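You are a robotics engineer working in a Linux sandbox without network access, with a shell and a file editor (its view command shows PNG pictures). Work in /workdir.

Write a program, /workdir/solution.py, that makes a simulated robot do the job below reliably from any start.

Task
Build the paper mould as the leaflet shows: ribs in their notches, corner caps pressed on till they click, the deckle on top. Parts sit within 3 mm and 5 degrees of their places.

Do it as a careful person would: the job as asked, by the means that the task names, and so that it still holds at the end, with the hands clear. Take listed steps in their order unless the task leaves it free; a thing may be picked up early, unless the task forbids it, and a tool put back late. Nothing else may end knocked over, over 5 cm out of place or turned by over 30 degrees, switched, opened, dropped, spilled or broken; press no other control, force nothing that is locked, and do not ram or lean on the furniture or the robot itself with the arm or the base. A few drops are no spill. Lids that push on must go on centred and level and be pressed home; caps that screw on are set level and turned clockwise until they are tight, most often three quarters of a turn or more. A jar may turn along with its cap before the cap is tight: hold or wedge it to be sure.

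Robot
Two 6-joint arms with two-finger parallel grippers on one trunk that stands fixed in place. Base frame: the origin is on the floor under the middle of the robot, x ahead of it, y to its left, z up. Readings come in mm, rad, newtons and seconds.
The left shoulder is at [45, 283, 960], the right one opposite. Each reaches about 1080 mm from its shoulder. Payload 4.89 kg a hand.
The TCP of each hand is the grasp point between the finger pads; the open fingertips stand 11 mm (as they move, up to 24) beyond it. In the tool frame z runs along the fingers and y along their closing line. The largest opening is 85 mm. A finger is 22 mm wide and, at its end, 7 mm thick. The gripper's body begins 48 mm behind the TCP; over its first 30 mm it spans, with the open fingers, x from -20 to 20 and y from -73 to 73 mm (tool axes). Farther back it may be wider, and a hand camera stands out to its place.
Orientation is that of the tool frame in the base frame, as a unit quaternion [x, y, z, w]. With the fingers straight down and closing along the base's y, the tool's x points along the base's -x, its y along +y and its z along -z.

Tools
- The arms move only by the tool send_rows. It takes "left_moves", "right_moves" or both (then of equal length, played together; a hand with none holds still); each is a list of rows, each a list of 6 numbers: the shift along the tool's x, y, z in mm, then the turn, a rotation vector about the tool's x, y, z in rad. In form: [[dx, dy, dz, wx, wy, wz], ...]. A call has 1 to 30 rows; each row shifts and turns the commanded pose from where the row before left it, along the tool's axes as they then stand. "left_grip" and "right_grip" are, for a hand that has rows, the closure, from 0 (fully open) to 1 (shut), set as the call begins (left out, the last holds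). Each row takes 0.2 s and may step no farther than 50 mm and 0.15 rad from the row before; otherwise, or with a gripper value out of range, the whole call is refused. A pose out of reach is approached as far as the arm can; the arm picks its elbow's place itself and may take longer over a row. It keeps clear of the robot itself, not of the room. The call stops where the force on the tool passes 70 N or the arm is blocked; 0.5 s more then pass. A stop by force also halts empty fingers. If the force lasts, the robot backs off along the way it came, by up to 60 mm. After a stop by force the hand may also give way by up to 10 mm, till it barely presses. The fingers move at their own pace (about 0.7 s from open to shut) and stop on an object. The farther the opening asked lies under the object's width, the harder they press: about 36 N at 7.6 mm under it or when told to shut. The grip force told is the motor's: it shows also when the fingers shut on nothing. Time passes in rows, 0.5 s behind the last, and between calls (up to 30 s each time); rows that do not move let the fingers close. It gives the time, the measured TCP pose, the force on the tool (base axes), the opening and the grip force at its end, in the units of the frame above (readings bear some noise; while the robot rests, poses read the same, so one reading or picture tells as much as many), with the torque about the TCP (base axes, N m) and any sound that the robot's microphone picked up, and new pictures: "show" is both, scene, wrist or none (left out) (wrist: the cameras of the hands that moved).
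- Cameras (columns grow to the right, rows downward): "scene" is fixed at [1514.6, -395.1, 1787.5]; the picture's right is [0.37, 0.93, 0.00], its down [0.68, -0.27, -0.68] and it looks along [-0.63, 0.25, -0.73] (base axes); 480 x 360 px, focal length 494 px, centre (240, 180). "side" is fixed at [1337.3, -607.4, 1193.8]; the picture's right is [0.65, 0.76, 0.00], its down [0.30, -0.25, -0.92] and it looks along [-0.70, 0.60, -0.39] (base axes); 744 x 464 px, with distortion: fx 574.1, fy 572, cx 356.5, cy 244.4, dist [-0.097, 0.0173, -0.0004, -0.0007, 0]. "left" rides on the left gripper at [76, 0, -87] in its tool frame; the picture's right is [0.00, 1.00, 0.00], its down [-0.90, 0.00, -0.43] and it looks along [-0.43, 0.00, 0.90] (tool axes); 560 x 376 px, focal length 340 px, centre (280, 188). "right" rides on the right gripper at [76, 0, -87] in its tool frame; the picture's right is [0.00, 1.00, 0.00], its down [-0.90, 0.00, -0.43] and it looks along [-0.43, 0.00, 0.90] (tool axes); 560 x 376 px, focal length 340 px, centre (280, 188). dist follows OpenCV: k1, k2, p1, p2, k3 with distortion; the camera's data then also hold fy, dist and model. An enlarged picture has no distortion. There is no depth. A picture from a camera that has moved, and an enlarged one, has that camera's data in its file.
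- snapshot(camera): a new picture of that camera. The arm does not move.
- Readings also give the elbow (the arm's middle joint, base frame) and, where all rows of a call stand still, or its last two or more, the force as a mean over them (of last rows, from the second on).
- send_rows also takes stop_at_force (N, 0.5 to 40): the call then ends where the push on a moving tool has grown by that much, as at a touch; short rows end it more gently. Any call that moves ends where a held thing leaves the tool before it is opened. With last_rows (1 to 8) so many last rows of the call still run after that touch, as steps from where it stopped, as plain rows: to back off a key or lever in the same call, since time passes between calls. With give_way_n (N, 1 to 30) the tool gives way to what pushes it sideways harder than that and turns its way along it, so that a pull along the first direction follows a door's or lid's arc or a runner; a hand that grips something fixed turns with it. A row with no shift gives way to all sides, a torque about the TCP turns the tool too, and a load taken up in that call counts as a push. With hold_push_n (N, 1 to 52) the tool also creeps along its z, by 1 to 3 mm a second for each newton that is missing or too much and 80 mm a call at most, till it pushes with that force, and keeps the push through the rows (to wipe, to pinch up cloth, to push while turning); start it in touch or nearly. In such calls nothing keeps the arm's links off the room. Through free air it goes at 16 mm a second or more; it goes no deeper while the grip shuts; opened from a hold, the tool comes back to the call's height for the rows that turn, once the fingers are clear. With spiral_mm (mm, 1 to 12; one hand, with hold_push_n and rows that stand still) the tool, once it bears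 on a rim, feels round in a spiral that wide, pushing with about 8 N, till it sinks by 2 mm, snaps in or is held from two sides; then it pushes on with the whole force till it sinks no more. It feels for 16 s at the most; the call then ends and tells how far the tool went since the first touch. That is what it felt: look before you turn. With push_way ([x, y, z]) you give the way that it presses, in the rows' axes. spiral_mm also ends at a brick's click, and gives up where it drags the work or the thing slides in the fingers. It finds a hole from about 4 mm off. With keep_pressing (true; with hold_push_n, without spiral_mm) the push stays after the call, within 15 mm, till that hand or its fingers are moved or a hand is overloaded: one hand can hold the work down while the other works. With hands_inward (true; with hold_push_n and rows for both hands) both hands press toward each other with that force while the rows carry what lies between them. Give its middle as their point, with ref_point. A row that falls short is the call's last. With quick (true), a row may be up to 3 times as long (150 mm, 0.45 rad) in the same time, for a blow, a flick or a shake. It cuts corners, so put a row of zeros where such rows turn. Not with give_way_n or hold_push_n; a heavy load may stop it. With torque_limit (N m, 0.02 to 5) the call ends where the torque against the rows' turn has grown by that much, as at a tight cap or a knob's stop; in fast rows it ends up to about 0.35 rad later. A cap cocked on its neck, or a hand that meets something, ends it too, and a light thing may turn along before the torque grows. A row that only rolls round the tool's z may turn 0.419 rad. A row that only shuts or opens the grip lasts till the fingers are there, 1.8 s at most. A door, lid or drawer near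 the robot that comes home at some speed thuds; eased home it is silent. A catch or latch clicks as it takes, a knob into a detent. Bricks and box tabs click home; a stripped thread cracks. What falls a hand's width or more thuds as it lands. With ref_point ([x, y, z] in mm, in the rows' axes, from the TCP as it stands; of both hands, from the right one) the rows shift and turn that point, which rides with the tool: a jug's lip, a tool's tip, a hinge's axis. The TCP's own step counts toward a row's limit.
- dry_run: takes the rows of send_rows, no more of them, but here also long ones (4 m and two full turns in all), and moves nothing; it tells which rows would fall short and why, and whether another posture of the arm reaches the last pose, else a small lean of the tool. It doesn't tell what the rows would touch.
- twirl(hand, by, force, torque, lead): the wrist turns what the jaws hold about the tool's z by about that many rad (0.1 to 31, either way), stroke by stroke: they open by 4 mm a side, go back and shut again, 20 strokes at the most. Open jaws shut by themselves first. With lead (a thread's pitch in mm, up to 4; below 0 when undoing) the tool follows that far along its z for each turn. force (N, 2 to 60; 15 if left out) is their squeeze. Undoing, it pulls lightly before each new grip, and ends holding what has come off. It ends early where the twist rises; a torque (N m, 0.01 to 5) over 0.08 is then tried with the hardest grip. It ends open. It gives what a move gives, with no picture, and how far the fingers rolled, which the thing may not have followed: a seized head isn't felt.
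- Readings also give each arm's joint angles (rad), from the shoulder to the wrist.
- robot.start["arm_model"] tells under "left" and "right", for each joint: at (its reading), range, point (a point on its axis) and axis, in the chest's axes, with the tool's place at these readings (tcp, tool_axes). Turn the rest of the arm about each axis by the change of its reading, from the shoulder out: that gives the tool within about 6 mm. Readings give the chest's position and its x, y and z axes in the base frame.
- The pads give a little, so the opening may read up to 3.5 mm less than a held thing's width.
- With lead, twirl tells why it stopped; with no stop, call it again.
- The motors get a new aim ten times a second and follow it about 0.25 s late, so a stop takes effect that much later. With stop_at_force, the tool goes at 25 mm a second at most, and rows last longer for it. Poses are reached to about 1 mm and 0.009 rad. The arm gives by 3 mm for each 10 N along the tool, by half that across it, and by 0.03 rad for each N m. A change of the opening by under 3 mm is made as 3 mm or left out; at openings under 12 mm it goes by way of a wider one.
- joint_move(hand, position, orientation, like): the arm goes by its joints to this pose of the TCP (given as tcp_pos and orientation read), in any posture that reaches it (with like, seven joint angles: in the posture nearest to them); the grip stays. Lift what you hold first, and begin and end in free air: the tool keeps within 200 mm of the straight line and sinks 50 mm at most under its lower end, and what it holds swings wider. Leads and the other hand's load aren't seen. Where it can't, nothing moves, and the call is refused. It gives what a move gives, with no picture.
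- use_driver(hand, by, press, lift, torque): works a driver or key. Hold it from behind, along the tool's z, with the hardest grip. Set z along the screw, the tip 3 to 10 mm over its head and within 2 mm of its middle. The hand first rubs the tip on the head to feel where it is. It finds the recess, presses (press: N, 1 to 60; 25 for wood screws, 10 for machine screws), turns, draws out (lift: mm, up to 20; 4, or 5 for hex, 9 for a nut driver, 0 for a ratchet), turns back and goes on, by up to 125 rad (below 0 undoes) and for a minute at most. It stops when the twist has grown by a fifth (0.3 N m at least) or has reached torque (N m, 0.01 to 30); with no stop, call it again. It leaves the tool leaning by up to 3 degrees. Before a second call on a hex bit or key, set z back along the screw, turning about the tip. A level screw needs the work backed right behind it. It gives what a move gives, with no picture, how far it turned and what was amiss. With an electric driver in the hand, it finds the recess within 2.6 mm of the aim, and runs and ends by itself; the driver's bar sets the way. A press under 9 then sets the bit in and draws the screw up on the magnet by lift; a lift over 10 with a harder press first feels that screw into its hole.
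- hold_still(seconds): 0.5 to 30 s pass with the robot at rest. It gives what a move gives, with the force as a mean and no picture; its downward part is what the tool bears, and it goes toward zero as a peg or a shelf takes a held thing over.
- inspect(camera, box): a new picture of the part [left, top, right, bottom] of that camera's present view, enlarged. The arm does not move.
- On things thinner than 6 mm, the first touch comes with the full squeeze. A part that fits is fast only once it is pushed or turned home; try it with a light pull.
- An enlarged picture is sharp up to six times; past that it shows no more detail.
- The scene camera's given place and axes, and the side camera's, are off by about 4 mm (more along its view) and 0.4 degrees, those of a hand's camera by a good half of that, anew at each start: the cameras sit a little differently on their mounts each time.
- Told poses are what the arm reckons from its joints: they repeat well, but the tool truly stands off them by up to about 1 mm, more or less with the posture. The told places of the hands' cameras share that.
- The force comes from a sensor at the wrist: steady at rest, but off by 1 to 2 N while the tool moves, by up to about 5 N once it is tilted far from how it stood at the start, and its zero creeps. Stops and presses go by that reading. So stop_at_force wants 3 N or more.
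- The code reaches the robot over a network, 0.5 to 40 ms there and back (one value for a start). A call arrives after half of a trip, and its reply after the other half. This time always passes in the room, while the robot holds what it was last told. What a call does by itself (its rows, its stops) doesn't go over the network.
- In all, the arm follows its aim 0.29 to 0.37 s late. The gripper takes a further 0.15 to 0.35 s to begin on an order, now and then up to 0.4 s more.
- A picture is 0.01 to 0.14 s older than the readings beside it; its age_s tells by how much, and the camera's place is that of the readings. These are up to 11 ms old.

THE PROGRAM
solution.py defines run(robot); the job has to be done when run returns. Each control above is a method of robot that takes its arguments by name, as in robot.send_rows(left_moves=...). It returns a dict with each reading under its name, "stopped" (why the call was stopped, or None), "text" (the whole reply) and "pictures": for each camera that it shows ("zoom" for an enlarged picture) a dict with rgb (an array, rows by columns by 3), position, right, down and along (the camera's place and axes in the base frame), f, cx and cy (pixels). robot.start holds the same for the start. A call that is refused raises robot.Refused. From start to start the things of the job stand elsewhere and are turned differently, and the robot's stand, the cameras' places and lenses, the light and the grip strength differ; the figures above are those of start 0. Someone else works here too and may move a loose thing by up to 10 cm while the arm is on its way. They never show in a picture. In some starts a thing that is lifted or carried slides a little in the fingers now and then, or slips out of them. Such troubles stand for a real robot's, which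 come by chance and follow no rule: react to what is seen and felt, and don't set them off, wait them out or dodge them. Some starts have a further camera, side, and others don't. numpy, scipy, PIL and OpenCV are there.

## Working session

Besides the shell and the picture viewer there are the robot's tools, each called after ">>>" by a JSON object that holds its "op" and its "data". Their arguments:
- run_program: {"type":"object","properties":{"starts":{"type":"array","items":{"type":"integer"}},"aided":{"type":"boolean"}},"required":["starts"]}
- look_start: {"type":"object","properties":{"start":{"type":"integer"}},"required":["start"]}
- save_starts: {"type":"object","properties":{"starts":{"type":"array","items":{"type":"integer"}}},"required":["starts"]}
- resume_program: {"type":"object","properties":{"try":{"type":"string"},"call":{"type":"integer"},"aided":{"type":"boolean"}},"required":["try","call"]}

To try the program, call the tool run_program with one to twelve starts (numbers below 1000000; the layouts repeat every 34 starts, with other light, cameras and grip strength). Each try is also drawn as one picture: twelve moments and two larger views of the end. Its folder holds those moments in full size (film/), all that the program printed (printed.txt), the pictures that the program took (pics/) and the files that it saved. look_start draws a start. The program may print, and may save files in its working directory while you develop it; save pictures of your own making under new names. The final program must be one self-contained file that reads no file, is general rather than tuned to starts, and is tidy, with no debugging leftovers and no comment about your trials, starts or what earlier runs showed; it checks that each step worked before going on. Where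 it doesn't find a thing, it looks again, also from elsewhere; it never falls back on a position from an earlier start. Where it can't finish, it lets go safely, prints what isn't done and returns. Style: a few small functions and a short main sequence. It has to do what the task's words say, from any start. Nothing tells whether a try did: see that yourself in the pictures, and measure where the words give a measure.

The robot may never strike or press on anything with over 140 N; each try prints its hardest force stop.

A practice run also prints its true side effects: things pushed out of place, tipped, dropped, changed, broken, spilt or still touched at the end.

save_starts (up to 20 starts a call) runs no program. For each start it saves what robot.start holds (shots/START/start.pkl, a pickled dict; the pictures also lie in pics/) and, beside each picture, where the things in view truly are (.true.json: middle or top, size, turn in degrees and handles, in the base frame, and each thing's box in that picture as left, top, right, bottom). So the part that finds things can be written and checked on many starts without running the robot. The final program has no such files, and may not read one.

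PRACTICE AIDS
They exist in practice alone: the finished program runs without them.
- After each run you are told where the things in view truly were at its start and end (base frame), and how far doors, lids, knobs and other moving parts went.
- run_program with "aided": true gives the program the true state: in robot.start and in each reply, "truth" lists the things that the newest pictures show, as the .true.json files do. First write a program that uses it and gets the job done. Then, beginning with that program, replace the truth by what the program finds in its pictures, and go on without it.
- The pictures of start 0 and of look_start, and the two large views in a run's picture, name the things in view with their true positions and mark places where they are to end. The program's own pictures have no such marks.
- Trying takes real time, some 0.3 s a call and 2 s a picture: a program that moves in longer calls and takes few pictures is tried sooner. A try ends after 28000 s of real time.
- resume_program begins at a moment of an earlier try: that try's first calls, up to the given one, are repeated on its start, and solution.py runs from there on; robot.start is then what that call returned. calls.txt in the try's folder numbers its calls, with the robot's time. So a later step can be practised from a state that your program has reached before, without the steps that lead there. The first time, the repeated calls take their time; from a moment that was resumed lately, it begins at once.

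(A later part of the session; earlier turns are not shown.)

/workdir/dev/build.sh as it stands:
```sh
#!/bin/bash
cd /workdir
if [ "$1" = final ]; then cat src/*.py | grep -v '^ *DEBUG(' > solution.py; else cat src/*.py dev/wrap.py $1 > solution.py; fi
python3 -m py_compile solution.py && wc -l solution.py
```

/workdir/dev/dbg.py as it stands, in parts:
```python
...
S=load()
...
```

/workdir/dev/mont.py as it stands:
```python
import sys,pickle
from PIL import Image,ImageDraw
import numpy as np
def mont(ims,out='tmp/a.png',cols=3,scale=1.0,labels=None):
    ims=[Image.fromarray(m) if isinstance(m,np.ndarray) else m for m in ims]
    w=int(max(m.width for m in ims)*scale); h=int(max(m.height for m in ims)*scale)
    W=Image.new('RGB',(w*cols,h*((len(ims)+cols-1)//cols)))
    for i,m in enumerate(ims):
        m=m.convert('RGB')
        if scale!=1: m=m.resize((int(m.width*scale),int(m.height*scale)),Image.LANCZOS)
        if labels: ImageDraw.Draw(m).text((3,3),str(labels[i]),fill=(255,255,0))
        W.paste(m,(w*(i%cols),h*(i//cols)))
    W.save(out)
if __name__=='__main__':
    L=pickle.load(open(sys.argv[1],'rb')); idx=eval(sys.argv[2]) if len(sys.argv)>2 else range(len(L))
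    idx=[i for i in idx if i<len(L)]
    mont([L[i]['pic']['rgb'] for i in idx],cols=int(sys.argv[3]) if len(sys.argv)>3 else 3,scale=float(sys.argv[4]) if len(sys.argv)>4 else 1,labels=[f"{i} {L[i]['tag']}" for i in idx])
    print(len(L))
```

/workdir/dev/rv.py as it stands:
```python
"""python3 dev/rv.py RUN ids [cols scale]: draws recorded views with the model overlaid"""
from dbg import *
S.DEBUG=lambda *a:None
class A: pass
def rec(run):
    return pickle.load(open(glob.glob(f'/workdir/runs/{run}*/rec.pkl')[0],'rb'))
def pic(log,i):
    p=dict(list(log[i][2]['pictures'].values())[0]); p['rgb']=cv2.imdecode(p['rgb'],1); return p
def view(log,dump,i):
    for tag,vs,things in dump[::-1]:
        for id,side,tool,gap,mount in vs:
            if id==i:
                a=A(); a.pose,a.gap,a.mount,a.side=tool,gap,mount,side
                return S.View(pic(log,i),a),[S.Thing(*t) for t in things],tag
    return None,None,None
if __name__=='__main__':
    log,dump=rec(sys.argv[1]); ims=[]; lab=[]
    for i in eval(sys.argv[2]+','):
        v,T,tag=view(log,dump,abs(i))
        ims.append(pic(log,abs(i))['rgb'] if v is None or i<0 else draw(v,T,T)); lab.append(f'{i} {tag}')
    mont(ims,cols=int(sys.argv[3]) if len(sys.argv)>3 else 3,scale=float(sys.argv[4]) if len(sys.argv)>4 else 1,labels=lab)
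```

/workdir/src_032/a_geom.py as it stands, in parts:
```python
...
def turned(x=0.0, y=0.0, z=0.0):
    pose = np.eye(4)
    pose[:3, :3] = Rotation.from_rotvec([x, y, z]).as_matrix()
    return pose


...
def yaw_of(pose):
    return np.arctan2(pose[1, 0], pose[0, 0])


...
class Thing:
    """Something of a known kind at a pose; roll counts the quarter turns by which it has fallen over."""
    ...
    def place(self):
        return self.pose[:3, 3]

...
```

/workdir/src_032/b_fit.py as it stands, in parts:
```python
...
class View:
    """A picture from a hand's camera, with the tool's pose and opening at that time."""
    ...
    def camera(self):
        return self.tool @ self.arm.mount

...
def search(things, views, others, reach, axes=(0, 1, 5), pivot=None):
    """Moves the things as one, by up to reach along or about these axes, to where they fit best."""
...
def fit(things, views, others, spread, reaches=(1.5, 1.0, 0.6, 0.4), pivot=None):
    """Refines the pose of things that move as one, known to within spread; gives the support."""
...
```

>>> {"op": "run_program", "data": {"starts": [187,188,189,190,191,192,194,195,196,198,199,200]}}

```text
start 187: the program ran to its end; ended at 633 s after 468 calls; force stops 0; side effects: none; picture: runs/033_start187/film.png
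truly, at the start (base frame, mm): labelled side rail middle [600.0, -99.0, 759.0], turned 0.0 degrees; plain side rail middle [663.0, -204.0, 757.0], turned -38.0 degrees; end rail middle [447.0, -179.0, 751.0], turned 0.0 degrees; end rail middle [618.0, 112.0, 751.0], turned -123.0 degrees; mould rib middle [872.0, -115.0, 747.0], turned -33.0 degrees; mould rib middle [791.0, -179.0, 747.0], turned 13.0 degrees; mould rib middle [603.0, -42.0, 749.0], turned 106.0 degrees; mould rib middle [948.0, -243.0, 747.0], turned 98.0 degrees; wire screen middle [350.0, 67.0, 757.0], turned 7.0 degrees; deckle frame middle [878.0, 51.0, 746.0], turned 5.0 degrees; corner cap middle [329.0, -68.0, 748.0], turned -116.0 degrees; corner cap middle [316.0, -148.0, 748.0], turned 175.0 degrees; corner cap middle [254.0, -197.0, 748.0], turned 87.0 degrees; corner cap middle [528.0, 26.0, 750.0], turned 21.0 degrees; mould leaflet middle [577.0, 292.0, 873.0], turned -1.0 degrees
truly, at the end (base frame, mm): labelled side rail middle [601.0, -99.0, 759.0], turned 0.0 degrees; plain side rail middle [600.0, 40.0, 759.0], turned -180.0 degrees; end rail middle [506.0, -30.0, 753.0], turned 1.0 degrees; end rail middle [694.0, -29.0, 753.0], turned -179.0 degrees; mould rib middle [617.0, -31.0, 757.0], turned 1.0 degrees; mould rib middle [584.0, -30.0, 757.0], turned 1.0 degrees; mould rib middle [550.0, -28.0, 757.0], turned 1.0 degrees; mould rib middle [651.0, -29.0, 757.0], turned -180.0 degrees; wire screen middle [600.0, -29.0, 765.0], turned 1.0 degrees; deckle frame middle [600.0, -29.0, 773.0], turned 0.0 degrees; corner cap middle [507.0, -99.0, 775.0], turned -117.0 degrees; corner cap middle [695.0, -98.0, 775.0], turned 176.0 degrees; corner cap middle [694.0,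 40.0, 775.0], turned 88.0 degrees; corner cap middle [506.0, 39.0, 775.0], turned 19.0 degrees; mould leaflet middle [577.0, 292.0, 873.0], turned -1.0 degrees
The mould is built.

start 188: the program ran to its end; ended at 647 s after 477 calls; force stops 0; side effects: none; picture: runs/033_start188/film.png
truly, at the start (base frame, mm): labelled side rail middle [584.0, 55.0, 759.0], turned -20.0 degrees; plain side rail middle [693.0, -175.0, 757.0], turned -4.0 degrees; end rail middle [431.0, -123.0, 751.0], turned 7.0 degrees; end rail middle [381.0, -130.0, 751.0], turned -2.0 degrees; mould rib middle [538.0, -54.0, 749.0], turned -73.0 degrees; mould rib middle [734.0, -78.0, 747.0], turned -47.0 degrees; mould rib middle [881.0, -100.0, 747.0], turned -10.0 degrees; mould rib middle [958.0, -127.0, 747.0], turned 15.0 degrees; wire screen middle [322.0, 92.0, 757.0], turned -1.0 degrees; deckle frame middle [885.0, 69.0, 746.0], turned 1.0 degrees; corner cap middle [485.0, -185.0, 748.0], turned 43.0 degrees; corner cap middle [294.0, -59.0, 748.0], turned 142.0 degrees; corner cap middle [503.0, -114.0, 748.0], turned 28.0 degrees; corner cap middle [288.0, -111.0, 748.0], turned 97.0 degrees; mould leaflet middle [630.0, 319.0, 873.0], turned 9.0 degrees; wire rest middle [322.0, 92.0, 748.0], turned -1.0 degrees
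truly, at the end (base frame, mm): labelled side rail middle [599.0, -49.0, 759.0], turned 1.0 degrees; plain side rail middle [599.0, 89.0, 759.0], turned -180.0 degrees; end rail middle [505.0, 20.0, 753.0], turned 1.0 degrees; end rail middle [693.0, 21.0, 753.0], turned 1.0 degrees; mould rib middle [548.0, 19.0, 757.0], turned 0.0 degrees; mould rib middle [582.0, 20.0, 757.0], turned 0.0 degrees; mould rib middle [616.0, 19.0, 757.0], turned 0.0 degrees; mould rib middle [650.0, 19.0, 757.0], turned 0.0 degrees; wire screen middle [599.0, 20.0, 765.0], turned 1.0 degrees; deckle frame middle [599.0, 20.0, 773.0], turned 0.0 degrees; corner cap middle [693.0, -48.0, 775.0], turned 43.0 degrees; corner cap middle [505.0, 88.0, 775.0], turned 141.0 degrees; corner cap middle [505.0, -50.0, 775.0], turned 29.0 degrees; corner cap middle [693.0, 90.0, 775.0], turned 96.0 degrees
The mould is built.

start 189: the program ran to its end; ended at 852 s after 592 calls; force stops 0; side effects: none; picture: runs/033_start189/film.png
truly, at the start (base frame, mm): labelled side rail middle [601.0, -41.0, 759.0], turned -3.0 degrees; plain side rail middle [605.0, -176.0, 757.0], turned 168.0 degrees; end rail middle [432.0, -111.0, 751.0], turned -3.0 degrees; end rail middle [352.0, -108.0, 751.0], turned 1.0 degrees; mould rib middle [752.0, -120.0, 747.0], turned 3.0 degrees; mould rib middle [633.0, 50.0, 749.0], turned 48.0 degrees; mould rib middle [893.0, -40.0, 747.0], turned -78.0 degrees; mould rib middle [865.0, -142.0, 747.0], turned -102.0 degrees; wire screen middle [312.0, 82.0, 757.0], turned 8.0 degrees; deckle frame middle [864.0, 96.0, 746.0], turned -12.0 degrees; corner cap middle [232.0, -92.0, 748.0], turned -118.0 degrees; corner cap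 middle [274.0, -88.0, 748.0], turned 176.0 degrees; corner cap middle [507.0, -117.0, 748.0], turned -36.0 degrees; corner cap middle [270.0, -119.0, 748.0], turned -20.0 degrees; mould leaflet middle [607.0, 336.0, 873.0], turned -6.0 degrees
truly, at the end (base frame, mm): labelled side rail middle [602.0, -50.0, 759.0], turned 0.0 degrees; plain side rail middle [602.0, 88.0, 759.0], turned 180.0 degrees; end rail middle [507.0, 20.0, 753.0], turned 0.0 degrees; end rail middle [695.0, 19.0, 753.0], turned 0.0 degrees; mould rib middle [585.0, 19.0, 757.0], turned 0.0 degrees; mould rib middle [550.0, 19.0, 757.0], turned 180.0 degrees; mould rib middle [619.0, 18.0, 757.0], turned 0.0 degrees; mould rib middle [653.0, 18.0, 757.0], turned 0.0 degrees; wire screen middle [602.0, 20.0, 765.0], turned 0.0 degrees; deckle frame middle [601.0, 20.0, 773.0], turned 0.0 degrees; corner cap middle [696.0, 88.0, 775.0], turned -118.0 degrees; corner cap middle [508.0, 89.0, 775.0], turned 177.0 degrees; corner cap middle [508.0, -50.0, 776.0], turned -36.0 degrees; corner cap middle [696.0, -50.0, 775.0], turned -19.0 degrees; mould leaflet middle [607.0, 336.0, 873.0], turned -6.0 degrees
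rib 3: the fingers met something on the way to the rib
The mould is built.

start 190: the program ran to its end; ended at 734 s after 511 calls; force stops 0; side effects: none; picture: runs/033_start190/film.png
truly, at the start (base frame, mm): labelled side rail middle [711.0, 124.0, 759.0], turned 94.0 degrees; plain side rail middle [663.0, -81.0, 758.0], turned -142.0 degrees; end rail middle [530.0, -63.0, 751.0], turned -7.0 degrees; end rail middle [469.0, -37.0, 751.0], turned -1.0 degrees; mould rib middle [882.0, -78.0, 747.0], turned 48.0 degrees; mould rib middle [627.0, 86.0, 749.0], turned -162.0 degrees; mould rib middle [780.0, 76.0, 749.0], turned -13.0 degrees; mould rib middle [1047.0, -88.0, 747.0], turned 123.0 degrees; wire screen middle [432.0, 149.0, 757.0], turned 4.0 degrees; deckle frame middle [977.0, 136.0, 746.0], turned -32.0 degrees; corner cap middle [406.0, -76.0, 748.0], turned -138.0 degrees; corner cap middle [337.0, -143.0, 748.0], turned 37.0 degrees; corner cap middle [468.0, -162.0, 748.0], turned 155.0 degrees; corner cap middle [339.0, 1.0, 748.0], turned -121.0 degrees; mould leaflet middle [774.0, 383.0, 873.0], turned -2.0 degrees
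truly, at the end (base frame, mm): labelled side rail middle [699.0, 1.0, 759.0], turned 0.0 degrees; plain side rail middle [699.0, 139.0, 759.0], turned -180.0 degrees; end rail middle [605.0, 71.0, 753.0], turned 0.0 degrees; end rail middle [793.0, 71.0, 753.0], turned 0.0 degrees; mould rib middle [716.0, 72.0, 757.0], turned 0.0 degrees; mould rib middle [648.0, 70.0, 757.0], turned -180.0 degrees; mould rib middle [682.0, 70.0, 757.0], turned 0.0 degrees; mould rib middle [750.0, 70.0, 757.0], turned -180.0 degrees; wire screen middle [699.0, 70.0, 765.0], turned 0.0 degrees; deckle frame middle [698.0, 70.0, 773.0], turned 0.0 degrees; corner cap middle [605.0, 139.0, 775.0], turned -140.0 degrees; corner cap middle [793.0, 139.0, 775.0], turned 37.0 degrees; corner cap middle [605.0, 1.0, 775.0], turned 156.0 degrees; corner cap middle [793.0, 2.0, 775.0], turned -121.0 degrees
The mould is built.

start 191: the program ran to its end; ended at 760 s after 543 calls; force stops 0; side effects: none; picture: runs/033_start191/film.png
truly, at the start (base frame, mm): labelled side rail middle [620.0, -163.0, 757.0], turned 180.0 degrees; plain side rail middle [613.0, -205.0, 757.0], turned -178.0 degrees; end rail middle [355.0, -109.0, 751.0], turned 111.0 degrees; end rail middle [514.0, 21.0, 753.0], turned 5.0 degrees; mould rib middle [798.0, -191.0, 747.0], turned -170.0 degrees; mould rib middle [618.0, -21.0, 749.0], turned 124.0 degrees; mould rib middle [993.0, -107.0, 747.0], turned 6.0 degrees; mould rib middle [941.0, 103.0, 747.0], turned 18.0 degrees; wire screen middle [319.0, 69.0, 757.0], turned 19.0 degrees; deckle frame middle [812.0, 33.0, 746.0], turned 88.0 degrees; corner cap middle [554.0, -244.0, 748.0], turned 28.0 degrees; corner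 cap middle [249.0, -159.0, 748.0], turned 84.0 degrees; corner cap middle [461.0, -245.0, 748.0], turned -18.0 degrees; corner cap middle [364.0, -247.0, 748.0], turned -23.0 degrees; mould leaflet middle [658.0, 304.0, 873.0], turned 1.0 degrees
truly, at the end (base frame, mm): labelled side rail middle [600.0, -99.0, 759.0], turned 0.0 degrees; plain side rail middle [601.0, 40.0, 759.0], turned -180.0 degrees; end rail middle [694.0, -29.0, 753.0], turned 180.0 degrees; end rail middle [506.0, -30.0, 753.0], turned 180.0 degrees; mould rib middle [584.0, -30.0, 757.0], turned 180.0 degrees; mould rib middle [549.0, -31.0, 757.0], turned 180.0 degrees; mould rib middle [651.0, -30.0, 757.0], turned 0.0 degrees; mould rib middle [618.0, -31.0, 757.0], turned 180.0 degrees; wire screen middle [600.0, -29.0, 765.0], turned 0.0 degrees; deckle frame middle [600.0, -30.0, 773.0], turned -180.0 degrees; corner cap middle [507.0, 40.0, 775.0], turned 28.0 degrees; corner cap middle [695.0, 40.0, 775.0], turned 88.0 degrees; corner cap middle [506.0, -99.0, 775.0], turned -19.0 degrees; corner cap middle [694.0, -98.0, 775.0], turned -24.0 degrees
end rail 1: the end rail is not in the fingers
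The mould is built.

start 192: the program ran to its end; ended at 608 s after 441 calls; force stops 0; side effects: none; picture: runs/033_start192/film.png
truly, at the start (base frame, mm): labelled side rail middle [650.0, 1.0, 759.0], turned 0.0 degrees; plain side rail middle [681.0, 137.0, 759.0], turned -38.0 degrees; end rail middle [484.0, -53.0, 751.0], turned 3.0 degrees; end rail middle [428.0, -66.0, 751.0], turned -9.0 degrees; mould rib middle [711.0, -117.0, 747.0], turned 32.0 degrees; mould rib middle [1026.0, -66.0, 747.0], turned 134.0 degrees; mould rib middle [852.0, -91.0, 747.0], turned -159.0 degrees; mould rib middle [927.0, -72.0, 747.0], turned 9.0 degrees; wire screen middle [438.0, 137.0, 757.0], turned -4.0 degrees; deckle frame middle [944.0, 132.0, 746.0], turned 154.0 degrees; corner cap middle [530.0, -100.0, 748.0], turned -63.0 degrees; corner cap middle [327.0, -47.0, 748.0], turned -131.0 degrees; corner cap middle [289.0, 55.0, 748.0], turned 96.0 degrees; mould leaflet middle [694.0, 372.0, 873.0], turned 2.0 degrees
truly, at the end (base frame, mm): labelled side rail middle [651.0, 1.0, 759.0], turned 0.0 degrees; plain side rail middle [651.0, 139.0, 759.0], turned 180.0 degrees; end rail middle [557.0, 70.0, 753.0], turned 0.0 degrees; end rail middle [745.0, 70.0, 753.0], turned 0.0 degrees; mould rib middle [600.0, 69.0, 757.0], turned 0.0 degrees; mould rib middle [702.0, 69.0, 757.0], turned 180.0 degrees; mould rib middle [634.0, 68.0, 757.0], turned 180.0 degrees; mould rib middle [668.0, 69.0, 757.0], turned 0.0 degrees; wire screen middle [651.0, 70.0, 765.0], turned 0.0 degrees; deckle frame middle [651.0, 70.0, 773.0], turned 180.0 degrees; corner cap middle [557.0, 0.0, 775.0], turned -63.0 degrees; corner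 cap middle [745.0, 1.0, 775.0], turned -131.0 degrees; corner cap middle [745.0, 139.0, 775.0], turned 96.0 degrees; corner cap middle [557.0, 139.0, 775.0], turned -10.0 degrees
The mould is built.

start 194: the program ran to its end; ended at 675 s after 499 calls; force stops 0; side effects: none; picture: runs/033_start194/film.png
truly, at the start (base frame, mm): labelled side rail middle [650.0, -149.0, 759.0], turned 0.0 degrees; plain side rail middle [664.0, -248.0, 757.0], turned -154.0 degrees; end rail middle [667.0, -56.0, 753.0], turned -63.0 degrees; end rail middle [471.0, -231.0, 751.0], turned 7.0 degrees; mould rib middle [811.0, -238.0, 747.0], turned 5.0 degrees; mould rib middle [817.0, -94.0, 748.0], turned -143.0 degrees; mould rib middle [902.0, -246.0, 747.0], turned 145.0 degrees; mould rib middle [940.0, -107.0, 747.0], turned -42.0 degrees; wire screen middle [392.0, -28.0, 757.0], turned 2.0 degrees; deckle frame middle [960.0, 123.0, 746.0], turned 67.0 degrees; corner cap middle [535.0, -304.0, 748.0], turned -23.0 degrees; corner cap middle [539.0, -222.0, 748.0], turned 50.0 degrees; corner cap middle [549.0, -60.0, 750.0], turned 65.0 degrees; corner cap middle [318.0, -301.0, 748.0], turned -128.0 degrees; mould leaflet middle [576.0, 203.0, 873.0], turned 3.0 degrees
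truly, at the end (base frame, mm): labelled side rail middle [651.0, -149.0, 759.0], turned 0.0 degrees; plain side rail middle [651.0, -11.0, 759.0], turned 180.0 degrees; end rail middle [745.0, -80.0, 753.0], turned 0.0 degrees; end rail middle [557.0, -80.0, 753.0], turned 0.0 degrees; mould rib middle [634.0, -81.0, 757.0], turned 0.0 degrees; mould rib middle [600.0, -81.0, 757.0], turned -180.0 degrees; mould rib middle [669.0, -81.0, 757.0], turned 180.0 degrees; mould rib middle [702.0, -81.0, 757.0], turned 0.0 degrees; wire screen middle [651.0, -80.0, 765.0], turned 0.0 degrees; deckle frame middle [651.0, -81.0, 773.0], turned 0.0 degrees; corner cap middle [745.0, -149.0, 775.0], turned -23.0 degrees; corner cap middle [557.0, -149.0, 775.0], turned 51.0 degrees; corner cap middle [557.0, -11.0, 775.0], turned 87.0 degrees; corner cap middle [745.0, -11.0, 775.0], turned -128.0 degrees
labelled side rail: the cap is not in the fingers
The mould is built.

start 195: the program ran to its end; ended at 1105 s after 820 calls; force stops 0; side effects: none; picture: runs/033_start195/film.png
truly, at the start (base frame, mm): labelled side rail middle [574.0, -13.0, 759.0], turned -83.0 degrees; plain side rail middle [709.0, -130.0, 758.0], turned -135.0 degrees; end rail middle [471.0, -104.0, 751.0], turned 2.0 degrees; end rail middle [426.0, -125.0, 751.0], turned -3.0 degrees; mould rib middle [820.0, -119.0, 747.0], turned 1.0 degrees; mould rib middle [890.0, -139.0, 747.0], turned 32.0 degrees; mould rib middle [916.0, 123.0, 747.0], turned -167.0 degrees; mould rib middle [1027.0, -143.0, 747.0], turned 140.0 degrees; wire screen middle [395.0, 83.0, 757.0], turned 6.0 degrees; deckle frame middle [727.0, 85.0, 748.0], turned -176.0 degrees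; corner cap middle [550.0, -198.0, 748.0], turned 164.0 degrees; corner cap middle [538.0, -160.0, 748.0], turned 116.0 degrees; corner cap middle [350.0, -119.0, 748.0], turned -79.0 degrees; corner cap middle [334.0, -158.0, 748.0], turned 134.0 degrees; mould leaflet middle [647.0, 307.0, 873.0], turned -1.0 degrees
truly, at the end (base frame, mm): labelled side rail middle [651.0, -49.0, 759.0], turned 0.0 degrees; plain side rail middle [650.0, 90.0, 759.0], turned 0.0 degrees; end rail middle [557.0, 21.0, 753.0], turned -179.0 degrees; end rail middle [745.0, 21.0, 753.0], turned 1.0 degrees; mould rib middle [622.0, -108.0, 747.0], turned -88.0 degrees; mould rib middle [890.0, -139.0, 747.0], turned 32.0 degrees; mould rib middle [916.0, 123.0, 747.0], turned -167.0 degrees; mould rib middle [1027.0, -143.0, 747.0], turned 140.0 degrees; wire screen middle [395.0, 83.0, 757.0], turned 6.0 degrees; deckle frame middle [414.0, -124.0, 746.0], turned -177.0 degrees; corner cap middle [550.0, -198.0, 748.0], turned 164.0 degrees; corner cap middle [558.0, -155.0, 748.0], turned 116.0 degrees; corner cap middle [367.0, -124.0, 748.0], turned -79.0 degrees; corner cap middle [415.0, -126.0, 748.0], turned 138.0 degrees
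plain side rail: the cap is not in the fingers
rib 1: the rib is not in its place
rib 1: the rib is no longer where it was
rib 1: the rib is not in its place
rib 1: the rib is not in its place
rib 1: the rib does not go into its place
rib 1: the rib does not go into its place
Not done: rib 1, rib 2, rib 3, rib 4, screen, cap 1, cap 2, cap 3, cap 4, deckle

start 196: the program ran to its end; ended at 751 s after 581 calls; force stops 0; side effects: none; picture: runs/033_start196/film.png
truly, at the start (base frame, mm): labelled side rail middle [600.0, -99.0, 759.0], turned 0.0 degrees; plain side rail middle [635.0, -211.0, 757.0], turned -178.0 degrees; end rail middle [672.0, 43.0, 753.0], turned 144.0 degrees; end rail middle [330.0, -152.0, 751.0], turned -31.0 degrees; mould rib middle [888.0, -185.0, 747.0], turned 117.0 degrees; mould rib middle [856.0, -112.0, 747.0], turned 80.0 degrees; mould rib middle [738.0, -161.0, 747.0], turned -98.0 degrees; mould rib middle [1013.0, -99.0, 747.0], turned 5.0 degrees; wire screen middle [362.0, 56.0, 757.0], turned -1.0 degrees; deckle frame middle [854.0, 54.0, 746.0], turned 4.0 degrees; corner cap middle [474.0, -242.0, 748.0], turned -5.0 degrees; corner cap middle [540.0, -40.0, 750.0], turned 80.0 degrees; corner cap middle [357.0, -256.0, 748.0], turned 33.0 degrees; mould leaflet middle [684.0, 291.0, 873.0], turned 2.0 degrees
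truly, at the end (base frame, mm): labelled side rail middle [601.0, -100.0, 759.0], turned 0.0 degrees; plain side rail middle [602.0, 38.0, 759.0], turned 180.0 degrees; end rail middle [507.0, -31.0, 753.0], turned 180.0 degrees; end rail middle [695.0, -31.0, 753.0], turned 0.0 degrees; mould rib middle [618.0, -32.0, 757.0], turned 180.0 degrees; mould rib middle [585.0, -31.0, 757.0], turned 180.0 degrees; mould rib middle [551.0, -31.0, 757.0], turned 0.0 degrees; mould rib middle [653.0, -32.0, 757.0], turned 0.0 degrees; wire screen middle [601.0, -31.0, 765.0], turned 0.0 degrees; deckle frame middle [601.0, -31.0, 773.0], turned 0.0 degrees; corner cap middle [508.0, 39.0, 775.0], turned -5.0 degrees; corner cap middle [507.0, -99.0, 775.0], turned 81.0 degrees; corner cap middle [695.0, -100.0, 775.0], turned 32.0 degrees
rib 2: the rib does not go into its place
The mould is built.

start 198: the program ran to its end; ended at 731 s after 523 calls; force stops 0; side effects: none; picture: runs/033_start198/film.png
truly, at the start (base frame, mm): labelled side rail middle [603.0, -84.0, 759.0], turned 1.0 degrees; plain side rail middle [600.0, -199.0, 757.0], turned 171.0 degrees; end rail middle [373.0, -166.0, 751.0], turned 174.0 degrees; end rail middle [630.0, 28.0, 753.0], turned -123.0 degrees; mould rib middle [769.0, -125.0, 747.0], turned 1.0 degrees; mould rib middle [808.0, -188.0, 747.0], turned -6.0 degrees; mould rib middle [990.0, -176.0, 747.0], turned -146.0 degrees; mould rib middle [886.0, -168.0, 747.0], turned -27.0 degrees; wire screen middle [359.0, 29.0, 757.0], turned -1.0 degrees; deckle frame middle [892.0, 33.0, 746.0], turned -86.0 degrees; mould leaflet middle [648.0, 259.0, 873.0], turned -1.0 degrees
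truly, at the end (base frame, mm): labelled side rail middle [601.0, -102.0, 759.0], turned 0.0 degrees; plain side rail middle [600.0, 37.0, 759.0], turned -180.0 degrees; end rail middle [506.0, -32.0, 753.0], turned -180.0 degrees; end rail middle [694.0, -33.0, 753.0], turned -180.0 degrees; mould rib middle [549.0, -34.0, 757.0], turned 0.0 degrees; mould rib middle [583.0, -34.0, 757.0], turned 0.0 degrees; mould rib middle [651.0, -32.0, 757.0], turned -180.0 degrees; mould rib middle [617.0, -34.0, 757.0], turned 0.0 degrees; wire screen middle [600.0, -33.0, 765.0], turned 0.0 degrees; deckle frame middle [601.0, -33.0, 773.0], turned 0.0 degrees; corner cap middle [695.0, -102.0, 775.0], turned -140.0 degrees; corner cap middle [507.0, -101.0, 775.0], turned 161.0 degrees
The mould is built.

start 199: the program ran to its end; ended at 662 s after 493 calls; force stops 0; side effects: none; picture: runs/033_start199/film.png
truly, at the start (base frame, mm): labelled side rail middle [600.0, -210.0, 757.0], turned 2.0 degrees; plain side rail middle [631.0, -256.0, 757.0], turned -177.0 degrees; end rail middle [531.0, -19.0, 753.0], turned -174.0 degrees; end rail middle [342.0, -298.0, 751.0], turned -87.0 degrees; mould rib middle [600.0, -145.0, 749.0], turned -104.0 degrees; mould rib middle [688.0, -298.0, 747.0], turned -87.0 degrees; mould rib middle [958.0, -246.0, 747.0], turned 90.0 degrees; mould rib middle [802.0, -196.0, 747.0], turned 38.0 degrees; wire screen middle [337.0, 1.0, 757.0], turned 3.0 degrees; deckle frame middle [895.0, 14.0, 746.0], turned 179.0 degrees; corner cap middle [361.0, -215.0, 748.0], turned 79.0 degrees; corner cap middle [454.0, -210.0, 748.0], turned -25.0 degrees; corner cap middle [268.0, -176.0, 748.0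], turned 118.0 degrees; corner cap middle [329.0, -226.0, 748.0], turned 91.0 degrees; mould leaflet middle [681.0, 225.0, 873.0], turned -2.0 degrees
truly, at the end (base frame, mm): labelled side rail middle [600.0, -148.0, 759.0], turned 0.0 degrees; plain side rail middle [600.0, -10.0, 759.0], turned 180.0 degrees; end rail middle [505.0, -79.0, 753.0], turned 0.0 degrees; end rail middle [693.0, -79.0, 753.0], turned 0.0 degrees; mould rib middle [617.0, -77.0, 757.0], turned 180.0 degrees; mould rib middle [548.0, -80.0, 757.0], turned 0.0 degrees; mould rib middle [650.0, -80.0, 757.0], turned 180.0 degrees; mould rib middle [583.0, -78.0, 757.0], turned 0.0 degrees; wire screen middle [599.0, -79.0, 765.0], turned 0.0 degrees; deckle frame middle [599.0, -79.0, 773.0], turned -180.0 degrees; corner cap middle [506.0, -10.0, 775.0], turned 79.0 degrees; corner cap middle [506.0, -148.0, 775.0], turned -25.0 degrees; corner cap middle [694.0, -10.0, 775.0], turned 117.0 degrees; corner cap middle [694.0, -148.0, 775.0], turned 91.0 degrees
The mould is built.

start 200: the program ran to its end; ended at 643 s after 478 calls; force stops 0; side effects: none; picture: runs/033_start200/film.png
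truly, at the start (base frame, mm): labelled side rail middle [653.0, -44.0, 759.0], turned 0.0 degrees; plain side rail middle [650.0, -155.0, 757.0], turned 180.0 degrees; end rail middle [451.0, -124.0, 751.0], turned 2.0 degrees; end rail middle [620.0, 90.0, 753.0], turned -166.0 degrees; mould rib middle [498.0, -138.0, 747.0], turned -177.0 degrees; mould rib middle [710.0, -216.0, 747.0], turned 89.0 degrees; mould rib middle [879.0, -70.0, 747.0], turned -111.0 degrees; mould rib middle [943.0, -153.0, 747.0], turned 67.0 degrees; wire screen middle [388.0, 94.0, 757.0], turned 5.0 degrees; deckle frame middle [938.0, 72.0, 746.0], turned 2.0 degrees; corner cap middle [372.0, -102.0, 748.0], turned 34.0 degrees; corner cap middle [376.0, -20.0, 748.0], turned -37.0 degrees; corner cap middle [556.0, -197.0, 748.0], turned -12.0 degrees; corner cap middle [316.0, -133.0, 748.0], turned -43.0 degrees; mould leaflet middle [720.0, 317.0, 873.0], turned 3.0 degrees; wire rest middle [388.0, 94.0, 748.0], turned 5.0 degrees
truly, at the end (base frame, mm): labelled side rail middle [650.0, -50.0, 759.0], turned 0.0 degrees; plain side rail middle [651.0, 89.0, 759.0], turned 180.0 degrees; end rail middle [556.0, 20.0, 753.0], turned 0.0 degrees; end rail middle [744.0, 19.0, 753.0], turned 0.0 degrees; mould rib middle [600.0, 19.0, 757.0], turned 180.0 degrees; mould rib middle [633.0, 20.0, 757.0], turned 180.0 degrees; mould rib middle [667.0, 20.0, 757.0], turned 180.0 degrees; mould rib middle [701.0, 20.0, 757.0], turned 0.0 degrees; wire screen middle [651.0, 20.0, 765.0], turned 0.0 degrees; deckle frame middle [651.0, 20.0, 773.0], turned 0.0 degrees; corner cap middle [744.0, -50.0, 775.0], turned 33.0 degrees; corner cap middle [557.0, 89.0, 775.0],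 turned -39.0 degrees; corner cap middle [556.0, -49.0, 775.0], turned -6.0 degrees; corner cap middle [745.0, 88.0, 775.0], turned -44.0 degrees
The mould is built.
```

```bash
cd /workdir; cp solution.py tmp/final_033.py; dev/build.sh
```

```text
2083 solution.py
```

>>> {"op": "run_program", "data": {"starts": [195,198], "aided": true}}

```text
start 195: the program ran to its end; ended at 771 s after 570 calls; force stops 0; side effects: none; picture: runs/034_start195/film.png
truly, at the start (base frame, mm): labelled side rail middle [574.0, -13.0, 759.0], turned -83.0 degrees; plain side rail middle [709.0, -130.0, 758.0], turned -135.0 degrees; end rail middle [471.0, -104.0, 751.0], turned 2.0 degrees; end rail middle [426.0, -125.0, 751.0], turned -3.0 degrees; mould rib middle [820.0, -119.0, 747.0], turned 1.0 degrees; mould rib middle [890.0, -139.0, 747.0], turned 32.0 degrees; mould rib middle [916.0, 123.0, 747.0], turned -167.0 degrees; mould rib middle [1027.0, -143.0, 747.0], turned 140.0 degrees; wire screen middle [395.0, 83.0, 757.0], turned 6.0 degrees; deckle frame middle [727.0, 85.0, 748.0], turned -176.0 degrees; corner cap middle [550.0, -198.0, 748.0], turned 164.0 degrees; corner cap middle [538.0, -160.0, 748.0], turned 116.0 degrees; corner cap middle [350.0, -119.0, 748.0], turned -79.0 degrees; corner cap middle [334.0, -158.0, 748.0], turned 134.0 degrees; mould leaflet middle [647.0, 307.0, 873.0], turned -1.0 degrees
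truly, at the end (base frame, mm): labelled side rail middle [650.0, -48.0, 759.0], turned 0.0 degrees; plain side rail middle [650.0, 90.0, 759.0], turned 180.0 degrees; end rail middle [555.0, 21.0, 753.0], turned -180.0 degrees; end rail middle [743.0, 21.0, 753.0], turned 0.0 degrees; mould rib middle [599.0, 19.0, 757.0], turned 0.0 degrees; mould rib middle [633.0, 19.0, 757.0], turned 0.0 degrees; mould rib middle [666.0, 22.0, 757.0], turned 180.0 degrees; mould rib middle [701.0, 20.0, 757.0], turned -180.0 degrees; wire screen middle [649.0, 21.0, 765.0], turned 0.0 degrees; deckle frame middle [649.0, 21.0, 773.0], turned 180.0 degrees; corner cap middle [744.0, -48.0, 775.0], turned 164.0 degrees; corner cap middle [556.0, -48.0, 775.0], turned 116.0 degrees; corner cap middle [556.0, 90.0, 775.0], turned -80.0 degrees; corner cap middle [744.0, 90.0, 775.0], turned 135.0 degrees
The mould is built.

start 198: the program ran to its end; ended at 917 s after 639 calls; force stops 0; side effects: none; picture: runs/034_start198/film.png
truly, at the start (base frame, mm): labelled side rail middle [603.0, -84.0, 759.0], turned 1.0 degrees; plain side rail middle [600.0, -199.0, 757.0], turned 171.0 degrees; end rail middle [373.0, -166.0, 751.0], turned 174.0 degrees; end rail middle [630.0, 28.0, 753.0], turned -123.0 degrees; mould rib middle [769.0, -125.0, 747.0], turned 1.0 degrees; mould rib middle [808.0, -188.0, 747.0], turned -6.0 degrees; mould rib middle [990.0, -176.0, 747.0], turned -146.0 degrees; mould rib middle [886.0, -168.0, 747.0], turned -27.0 degrees; wire screen middle [359.0, 29.0, 757.0], turned -1.0 degrees; deckle frame middle [892.0, 33.0, 746.0], turned -86.0 degrees; mould leaflet middle [648.0, 259.0, 873.0], turned -1.0 degrees
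truly, at the end (base frame, mm): labelled side rail middle [601.0, -99.0, 759.0], turned 0.0 degrees; plain side rail middle [602.0, 39.0, 759.0], turned 180.0 degrees; end rail middle [507.0, -29.0, 753.0], turned 180.0 degrees; end rail middle [695.0, -31.0, 753.0], turned 180.0 degrees; mould rib middle [551.0, -30.0, 757.0], turned 0.0 degrees; mould rib middle [585.0, -30.0, 757.0], turned -1.0 degrees; mould rib middle [652.0, -29.0, 757.0], turned 180.0 degrees; mould rib middle [619.0, -31.0, 757.0], turned 0.0 degrees; wire screen middle [601.0, -30.0, 765.0], turned 0.0 degrees; deckle frame middle [602.0, -30.0, 773.0], turned 0.0 degrees; corner cap middle [695.0, -99.0, 775.0], turned -145.0 degrees; corner cap middle [507.0, -98.0, 775.0], turned 161.0 degrees
labelled side rail: the right arm did not get to [599. -99. 827.]: stopped in row 1 (right hand): the held thing left the tool; the commanded pose is now the measured one
labelled side rail: the side rail is not in the fingers
end rail 2: the right arm did not get to [694. -30. 827.]: stopped in row 5 (right hand): the held thing left the tool; the commanded pose is now the measured one
The mould is built.
```

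```bash
cd /workdir; ls runs/033_start195 runs/033_start195/film; ls runs/033_start195/pics | wc -l; ls runs/033_start195/pics | head -8;  sed -n '1,6p' runs/033_start195/calls.txt | cut -c1-200; grep -n -E 'trials side rail|loose|label|aside|fit in|STEP|refit <side|held <side|single <side' runs/034_start195/log.txt | head -50 | cut -c1-260
```

```text
runs/033_start195:
calls.txt
film
film.png
pics
printed.txt
solution.py

runs/033_start195/film:
00_0s.png
01_40s.png
02_86s.png
03_130s.png
04_190s.png
05_265s.png
06_368s.png
07_510s.png
08_711s.png
09_833s.png
10_975s.png
11_1105s.png
664
000_left.json
000_left.png
000_right.json
000_right.png
000_scene.json
000_scene.png
000_side.json
000_side.png
1 1.2 s send_rows
2 2.0 s send_rows
3 4.4 s send_rows
4 6.3 s send_rows
5 6.3 s snapshot
6 8.1 s send_rows
5:#45 trials side rail 0.84/0.91 0.76/0.74 0.61/0.49 0.61/0.46
9:#45 loose (<screen [395.8  83.3 756.7] 6.4> <deckle [727.1  85.8 741.7] 3.5> <side rail [573.2 -12.2 741.2] -83.1> <side rail [ 709.2 -130.   740.1] -135.0> <end rail [ 426.4 -124.9  739.3] 87.1> <end rail [ 470.3 -102.9  739.9] -88.4> <rib [ 820.8 -118.5  7
10:#45 STEP labelled side rail
11:#49 label (0.19 0.12) v49
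12:#52 label (0.06 0.07) v52
13:#52 aside <side rail [ 709.3 -130.2  740.9] -135.0> P[ 686.5 -155.5  739.5][   0.     0.  -157.5] right P[ 0. -0. 31.][180.   0.  -0.]
14:#54 refit <side rail [ 709.5 -130.5  741.1] -134.9> 0.99 v54
16:#61 held <side rail [ 686.4 -156.7  754.9] -157.3> (1.00 1.00) [-0.28 0.35 0.31|-0 10 3.6] (v61)
18:#66 refit <side rail [ 686.5 -156.5  740.1] -157.3> 0.99 v66
19:#66 fit in <side rail [573.8 -12.7 742. ] -83.2> right P[-0.  0. 31.][180.   0. 180.]
20:#68 refit <side rail [573.4 -12.5 742.1] -83.1> 0.96 v68
22:#75 held <side rail [649.9 -48.9 796.9] -0.3> (0.99 0.99) [0.14 -0.27 0.04|-0 -0 -3.6] (v75)
24:#78 held <side rail [649.8 -48.1 750.1] 0.1> (1.00 1.00) [-0.04 -0.02 0.03|-1 -0 -0.1] (v77 v78)
27:#81 held <side rail [649.1 -48.4 750. ] -0.0> (1.00 1.00) [-0.00 -0.02 0.01|-1 0 0.1] (v80 v81)
30:#89   single <side rail [649.2 -48.4 741.9] 0.0> 0.95 (0.95 0.59 0.58)
32:#89 STEP plain side rail
34:#89 aside <end rail [ 426.4 -124.9  739.3] 87.1> P[334.5 276.5 739.5][ 0.   0.  87.1] right P[-17.   0.  31.][180.   0. 180.]
40:#103 aside <end rail [ 470.3 -102.9  739.9] -88.4> P[ 622.5 -107.5  739.5][0.  0.  1.6] right P[-0.  0. 31.][180.   0. 180.]
46:#117 aside <cap [ 538.4 -159.3  740.5] 0.0> P[ 558.5 -155.5  739.5][0. 0. 0.] right P[-0.   0.  26.5][180.   0. 180.]
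52:#131 aside <cap [ 334.5 -157.6  740.3] 0.0> P[ 366.5 -155.5  739.5][0. 0. 0.] right P[-0.  -0.  26.5][-180.    0. -150.]
58:#145 aside <cap [ 350.1 -117.7  740.1] 0.0> P[ 366.5 -107.5  739.5][0. 0. 0.] right P[-0.  -0.  26.5][-180.    0. -150.]
64:#159 aside <deckle [727.1  85.8 741.7] 3.5> P[ 414.5 -123.5  739.5][0.  0.  3.5] right P[-94.   -0.   26.5][180.   0. -90.]
70:#173 fit in <side rail [ 686.5 -156.5  740.1] -157.3> right P[ 0. -0. 31.][180.   0.  -0.]
71:#175 refit <side rail [ 686.8 -156.1  740.5] -157.3> 0.99 v175
73:#182 held <side rail [647.   89.4 796.3] -179.6> (1.00 1.00) [0.80 0.29 -0.15|-0 -0 -0.8] (v182)
76:#185 held <side rail [647.9  89.5 749.1] -179.5> (1.00 1.00) [0.02 -0.01 0.02|-1 0 0.0] (v184 v185)
80:#188 held <side rail [648.5  89.8 749.8] -179.9> (1.00 1.00) [0.00 -0.01 0.00|-1 -0 -0.0] (v187 v188)
84:#191 held <side rail [648.8  90.  750. ] 179.8> (1.00 1.00) [-0.00 -0.01 0.00|-1 0 -0.1] (v190 v191)
89:#199   single <side rail [649.2 -48.3 742.7] -0.0> 0.95 (0.95 0.61 0.58)
90:#199   single <side rail [648.8  89.8 742.7] 179.9> 0.94 (0.94 0.60 0.60)
92:#199 STEP end rail 1
93:#199 fit in <end rail [ 622.5 -107.3  740.1] 1.5> right P[-0.  0. 31.][180.   0. 180.]
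104:#219   single <side rail [649.3 -48.1 741.9] 0.0> 0.92 (0.92 0.69 0.62)
105:#219   single <side rail [649.   90.2 742.3] 179.9> 0.93 (0.93 0.79 0.78)
108:#219 STEP end rail 2
109:#219 fit in <end rail [335.4 276.8 739.9] 87.4> right P[-0.  0. 31.][180.   0. 180.]
120:#239   single <side rail [649.2 -47.7 742.5] -0.0> 0.90 (0.90 0.66 0.65)
121:#239   single <side rail [648.9  90.4 742.5] 179.9> 0.92 (0.92 0.81 0.79)
125:#239 STEP rib 1
126:#239 fit in <rib [ 820.8 -118.5  740.7] -89.6> right P[ 0.  -0.  26.5][180.   0.  -0.]
144:#265   single <side rail [649.7 -47.9 742.2] 0.0> 0.92 (0.92 0.67 0.65)
145:#265   single <side rail [649.2  90.3 742.4] 179.9> 0.93 (0.93 0.84 0.79)
150:#265 STEP rib 2
151:#265 fit in <rib [ 890.2 -137.8  739.4] -58.5> right P[ 0.  -0.  26.5][180.   0.  -0.]
171:#292   single <side rail [649.4 -47.8 742.2] 0.0> 0.93 (0.93 0.65 0.65)
172:#292   single <side rail [648.7  90.4 742.3] 179.8> 0.92 (0.92 0.81 0.76)
178:#292 STEP rib 3
179:#292 aside <rib [917.4 122.6 739.6] -76.6> P[878.5 116.5 739.5][  0.    0.  -76.6] left P[17.  -2.6 28.2][ 171.4    0.  -180. ]
185:#307 fit in <rib [879.2 117.7 739.3] -76.7> left P[17.   0.  26.5][180.   0. 180.]
202:#332   single <side rail [649.4 -47.8 742.6] 0.0> 0.92 (0.92 0.74 0.75)
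```

View /workdir/runs/033_start195/film.png

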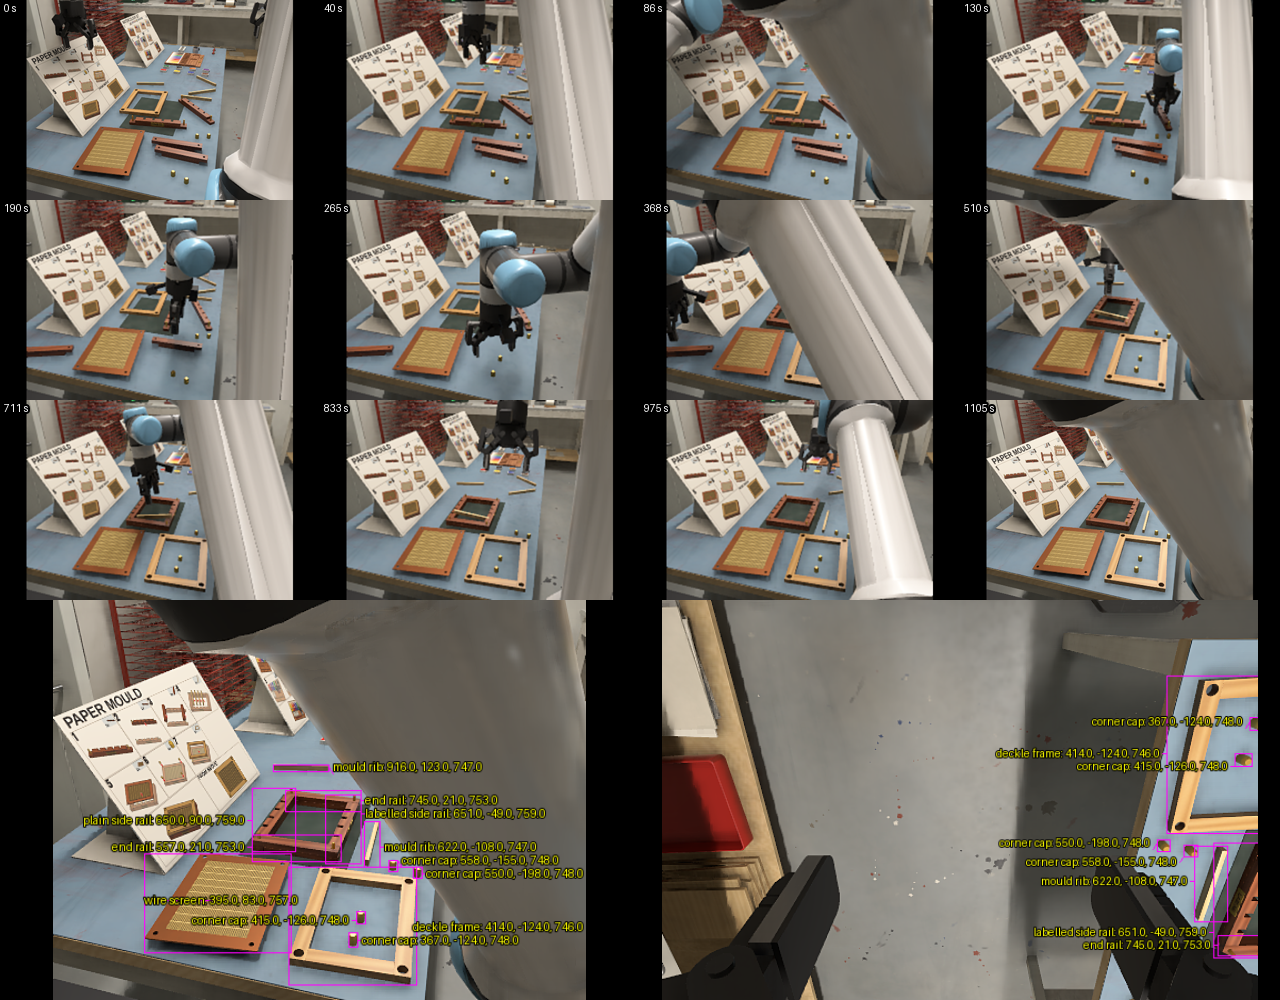

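```bash
cd /workdir/dev; cat dbg.py | head -40; cat > flip.py <<'EOF'
from rv import *
import sys,re
from multiprocessing import Pool
def one(d):
    run=d.split('/')[-1]
    try: log,dump=rec(run)
    except Exception: return []
    out=[]
    first=True
    for tag,vs,things in dump:
        if tag not in('refit','placed','label'): continue
        V=[]
        for id,side,tool,gap,mount in vs:
            a=A(); a.pose,a.gap,a.mount,a.side=tool,gap,mount,side
            V.append(S.View(pic(log,id),a))
        T=[S.Thing(*t) for t in things]
        rails=[t for t in T if t.kind=='side rail' and not t.roll]
        if tag=='placed':
            rails=[t for t in rails if abs(t.place[2]-742)<2.5 and abs(np.sin(S.yaw_of(t.pose)))<0.03]
            if len(out) and sum(o[1]=='placed' for o in out)>=4: continue
        else:
            aim=V[0].camera[:3,3]+V[0].camera[:3,2]*(745-V[0].camera[2,3])/V[0].camera[2,2] if tag=='label' else V[0].tool[:3,3]
            rails=[t for t in rails if np.linalg.norm(t.place[:2]-aim[:2])<(30 if tag=='label' else 6)]
        for r in rails:
            res=[]
            p0=r.pose
            for flip in (0,np.pi):
                r.pose=p0@S.turned(z=flip)
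                S.search([r],V,T,2.0)
                res.append(S.fit([r],V,T,S.LYING_SPREAD))
            r.pose=p0
            out.append((run,tag,vs[0][0],*res))
    return out
if __name__=='__main__':
    ds=sorted(glob.glob('/workdir/runs/0'+sys.argv[1]+'_*'))
    R=sum(Pool(6).map(one,ds),[])
    for tag in('label','refit','placed'):
        r=sorted([x for x in R if x[1]==tag],key=lambda x:x[3]-x[4])
        m=np.array([x[3]-x[4] for x in r])
        print(tag,len(r),np.percentile(m,[0,5,25,50,100]).round(2),[(x[0][4:],x[2],round(x[3],2),round(x[4],2)) for x in r[:5]])
EOF
nproc; timeout 560 python3 flip.py '3[0-4]'
```

```text
import sys,pickle,glob,os
sys.path.insert(0,'/workdir/dev')
from mont import mont
def load(*names):
    src=''.join(open(f).read() for f in sorted(glob.glob('/workdir/src/*.py')))
    open('/workdir/tmp/sol.py','w').write(src)
    sys.path.insert(0,'/workdir/tmp')
    import sol
    return sol
S=load()
import numpy as np, cv2
np.set_printoptions(precision=2,suppress=True,linewidth=200)
def draw(view,things,others=(),k=1,fingers=False):
    im=cv2.resize(np.clip(view.rgb,0,255).astype(np.uint8),None,fx=k,fy=k,interpolation=cv2.INTER_CUBIC)
    for t in things:
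        for e in S.edges_in([t],[view],others):
            e.measure(0.5); off,w=e.nearest()
            px=(view.project(S.apply(t.pose,e.points))+0.5)*k-0.5
            for p,o,ww in zip(px,off,w):
                ok=ww>0.2 and abs(o)<max(0.9,0.35*e.scale)
                cv2.circle(im,(int(p[0]*16),int(p[1]*16)),12,(0,255,0) if ok else (255,0,255),-1,cv2.LINE_AA,4)
    if fingers:
        sh=S.Shape(list(S.finger_boxes(view.gap)))
        for p in (view.project(S.apply(view.tool,sh.edges[:,:3]))+0.5)*k-0.5:
            if abs(p).max()<3000: cv2.circle(im,(int(p[0]*16),int(p[1]*16)),8,(0,255,255),-1,cv2.LINE_AA,4)
    return im
2
label 70 [0.22 0.23 0.24 0.26 0.33] [('start185', 121, 0.88, 0.66), ('start198', 154, 0.87, 0.64), ('start167', 49, 0.88, 0.65), ('start197', 52, 0.92, 0.69), ('start183', 65, 0.91, 0.68)]
refit 58 [0.   0.14 0.22 0.24 0.27] [('start193', 102, 0.0, 0.0), ('start170', 171, 0.01, 0.0), ('start168', 78, 0.83, 0.7), ('start198', 193, 0.81, 0.67), ('start178', 85, 0.78, 0.62)]
placed 133 [-0.01  0.08  0.11  0.14  0.31] [('start174', 84, 0.99, 1.0), ('start170', 177, 0.02, 0.02), ('start179', 197, 0.87, 0.83), ('start178', 150, 0.88, 0.83), ('start198', 278, 0.89, 0.83)]
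```

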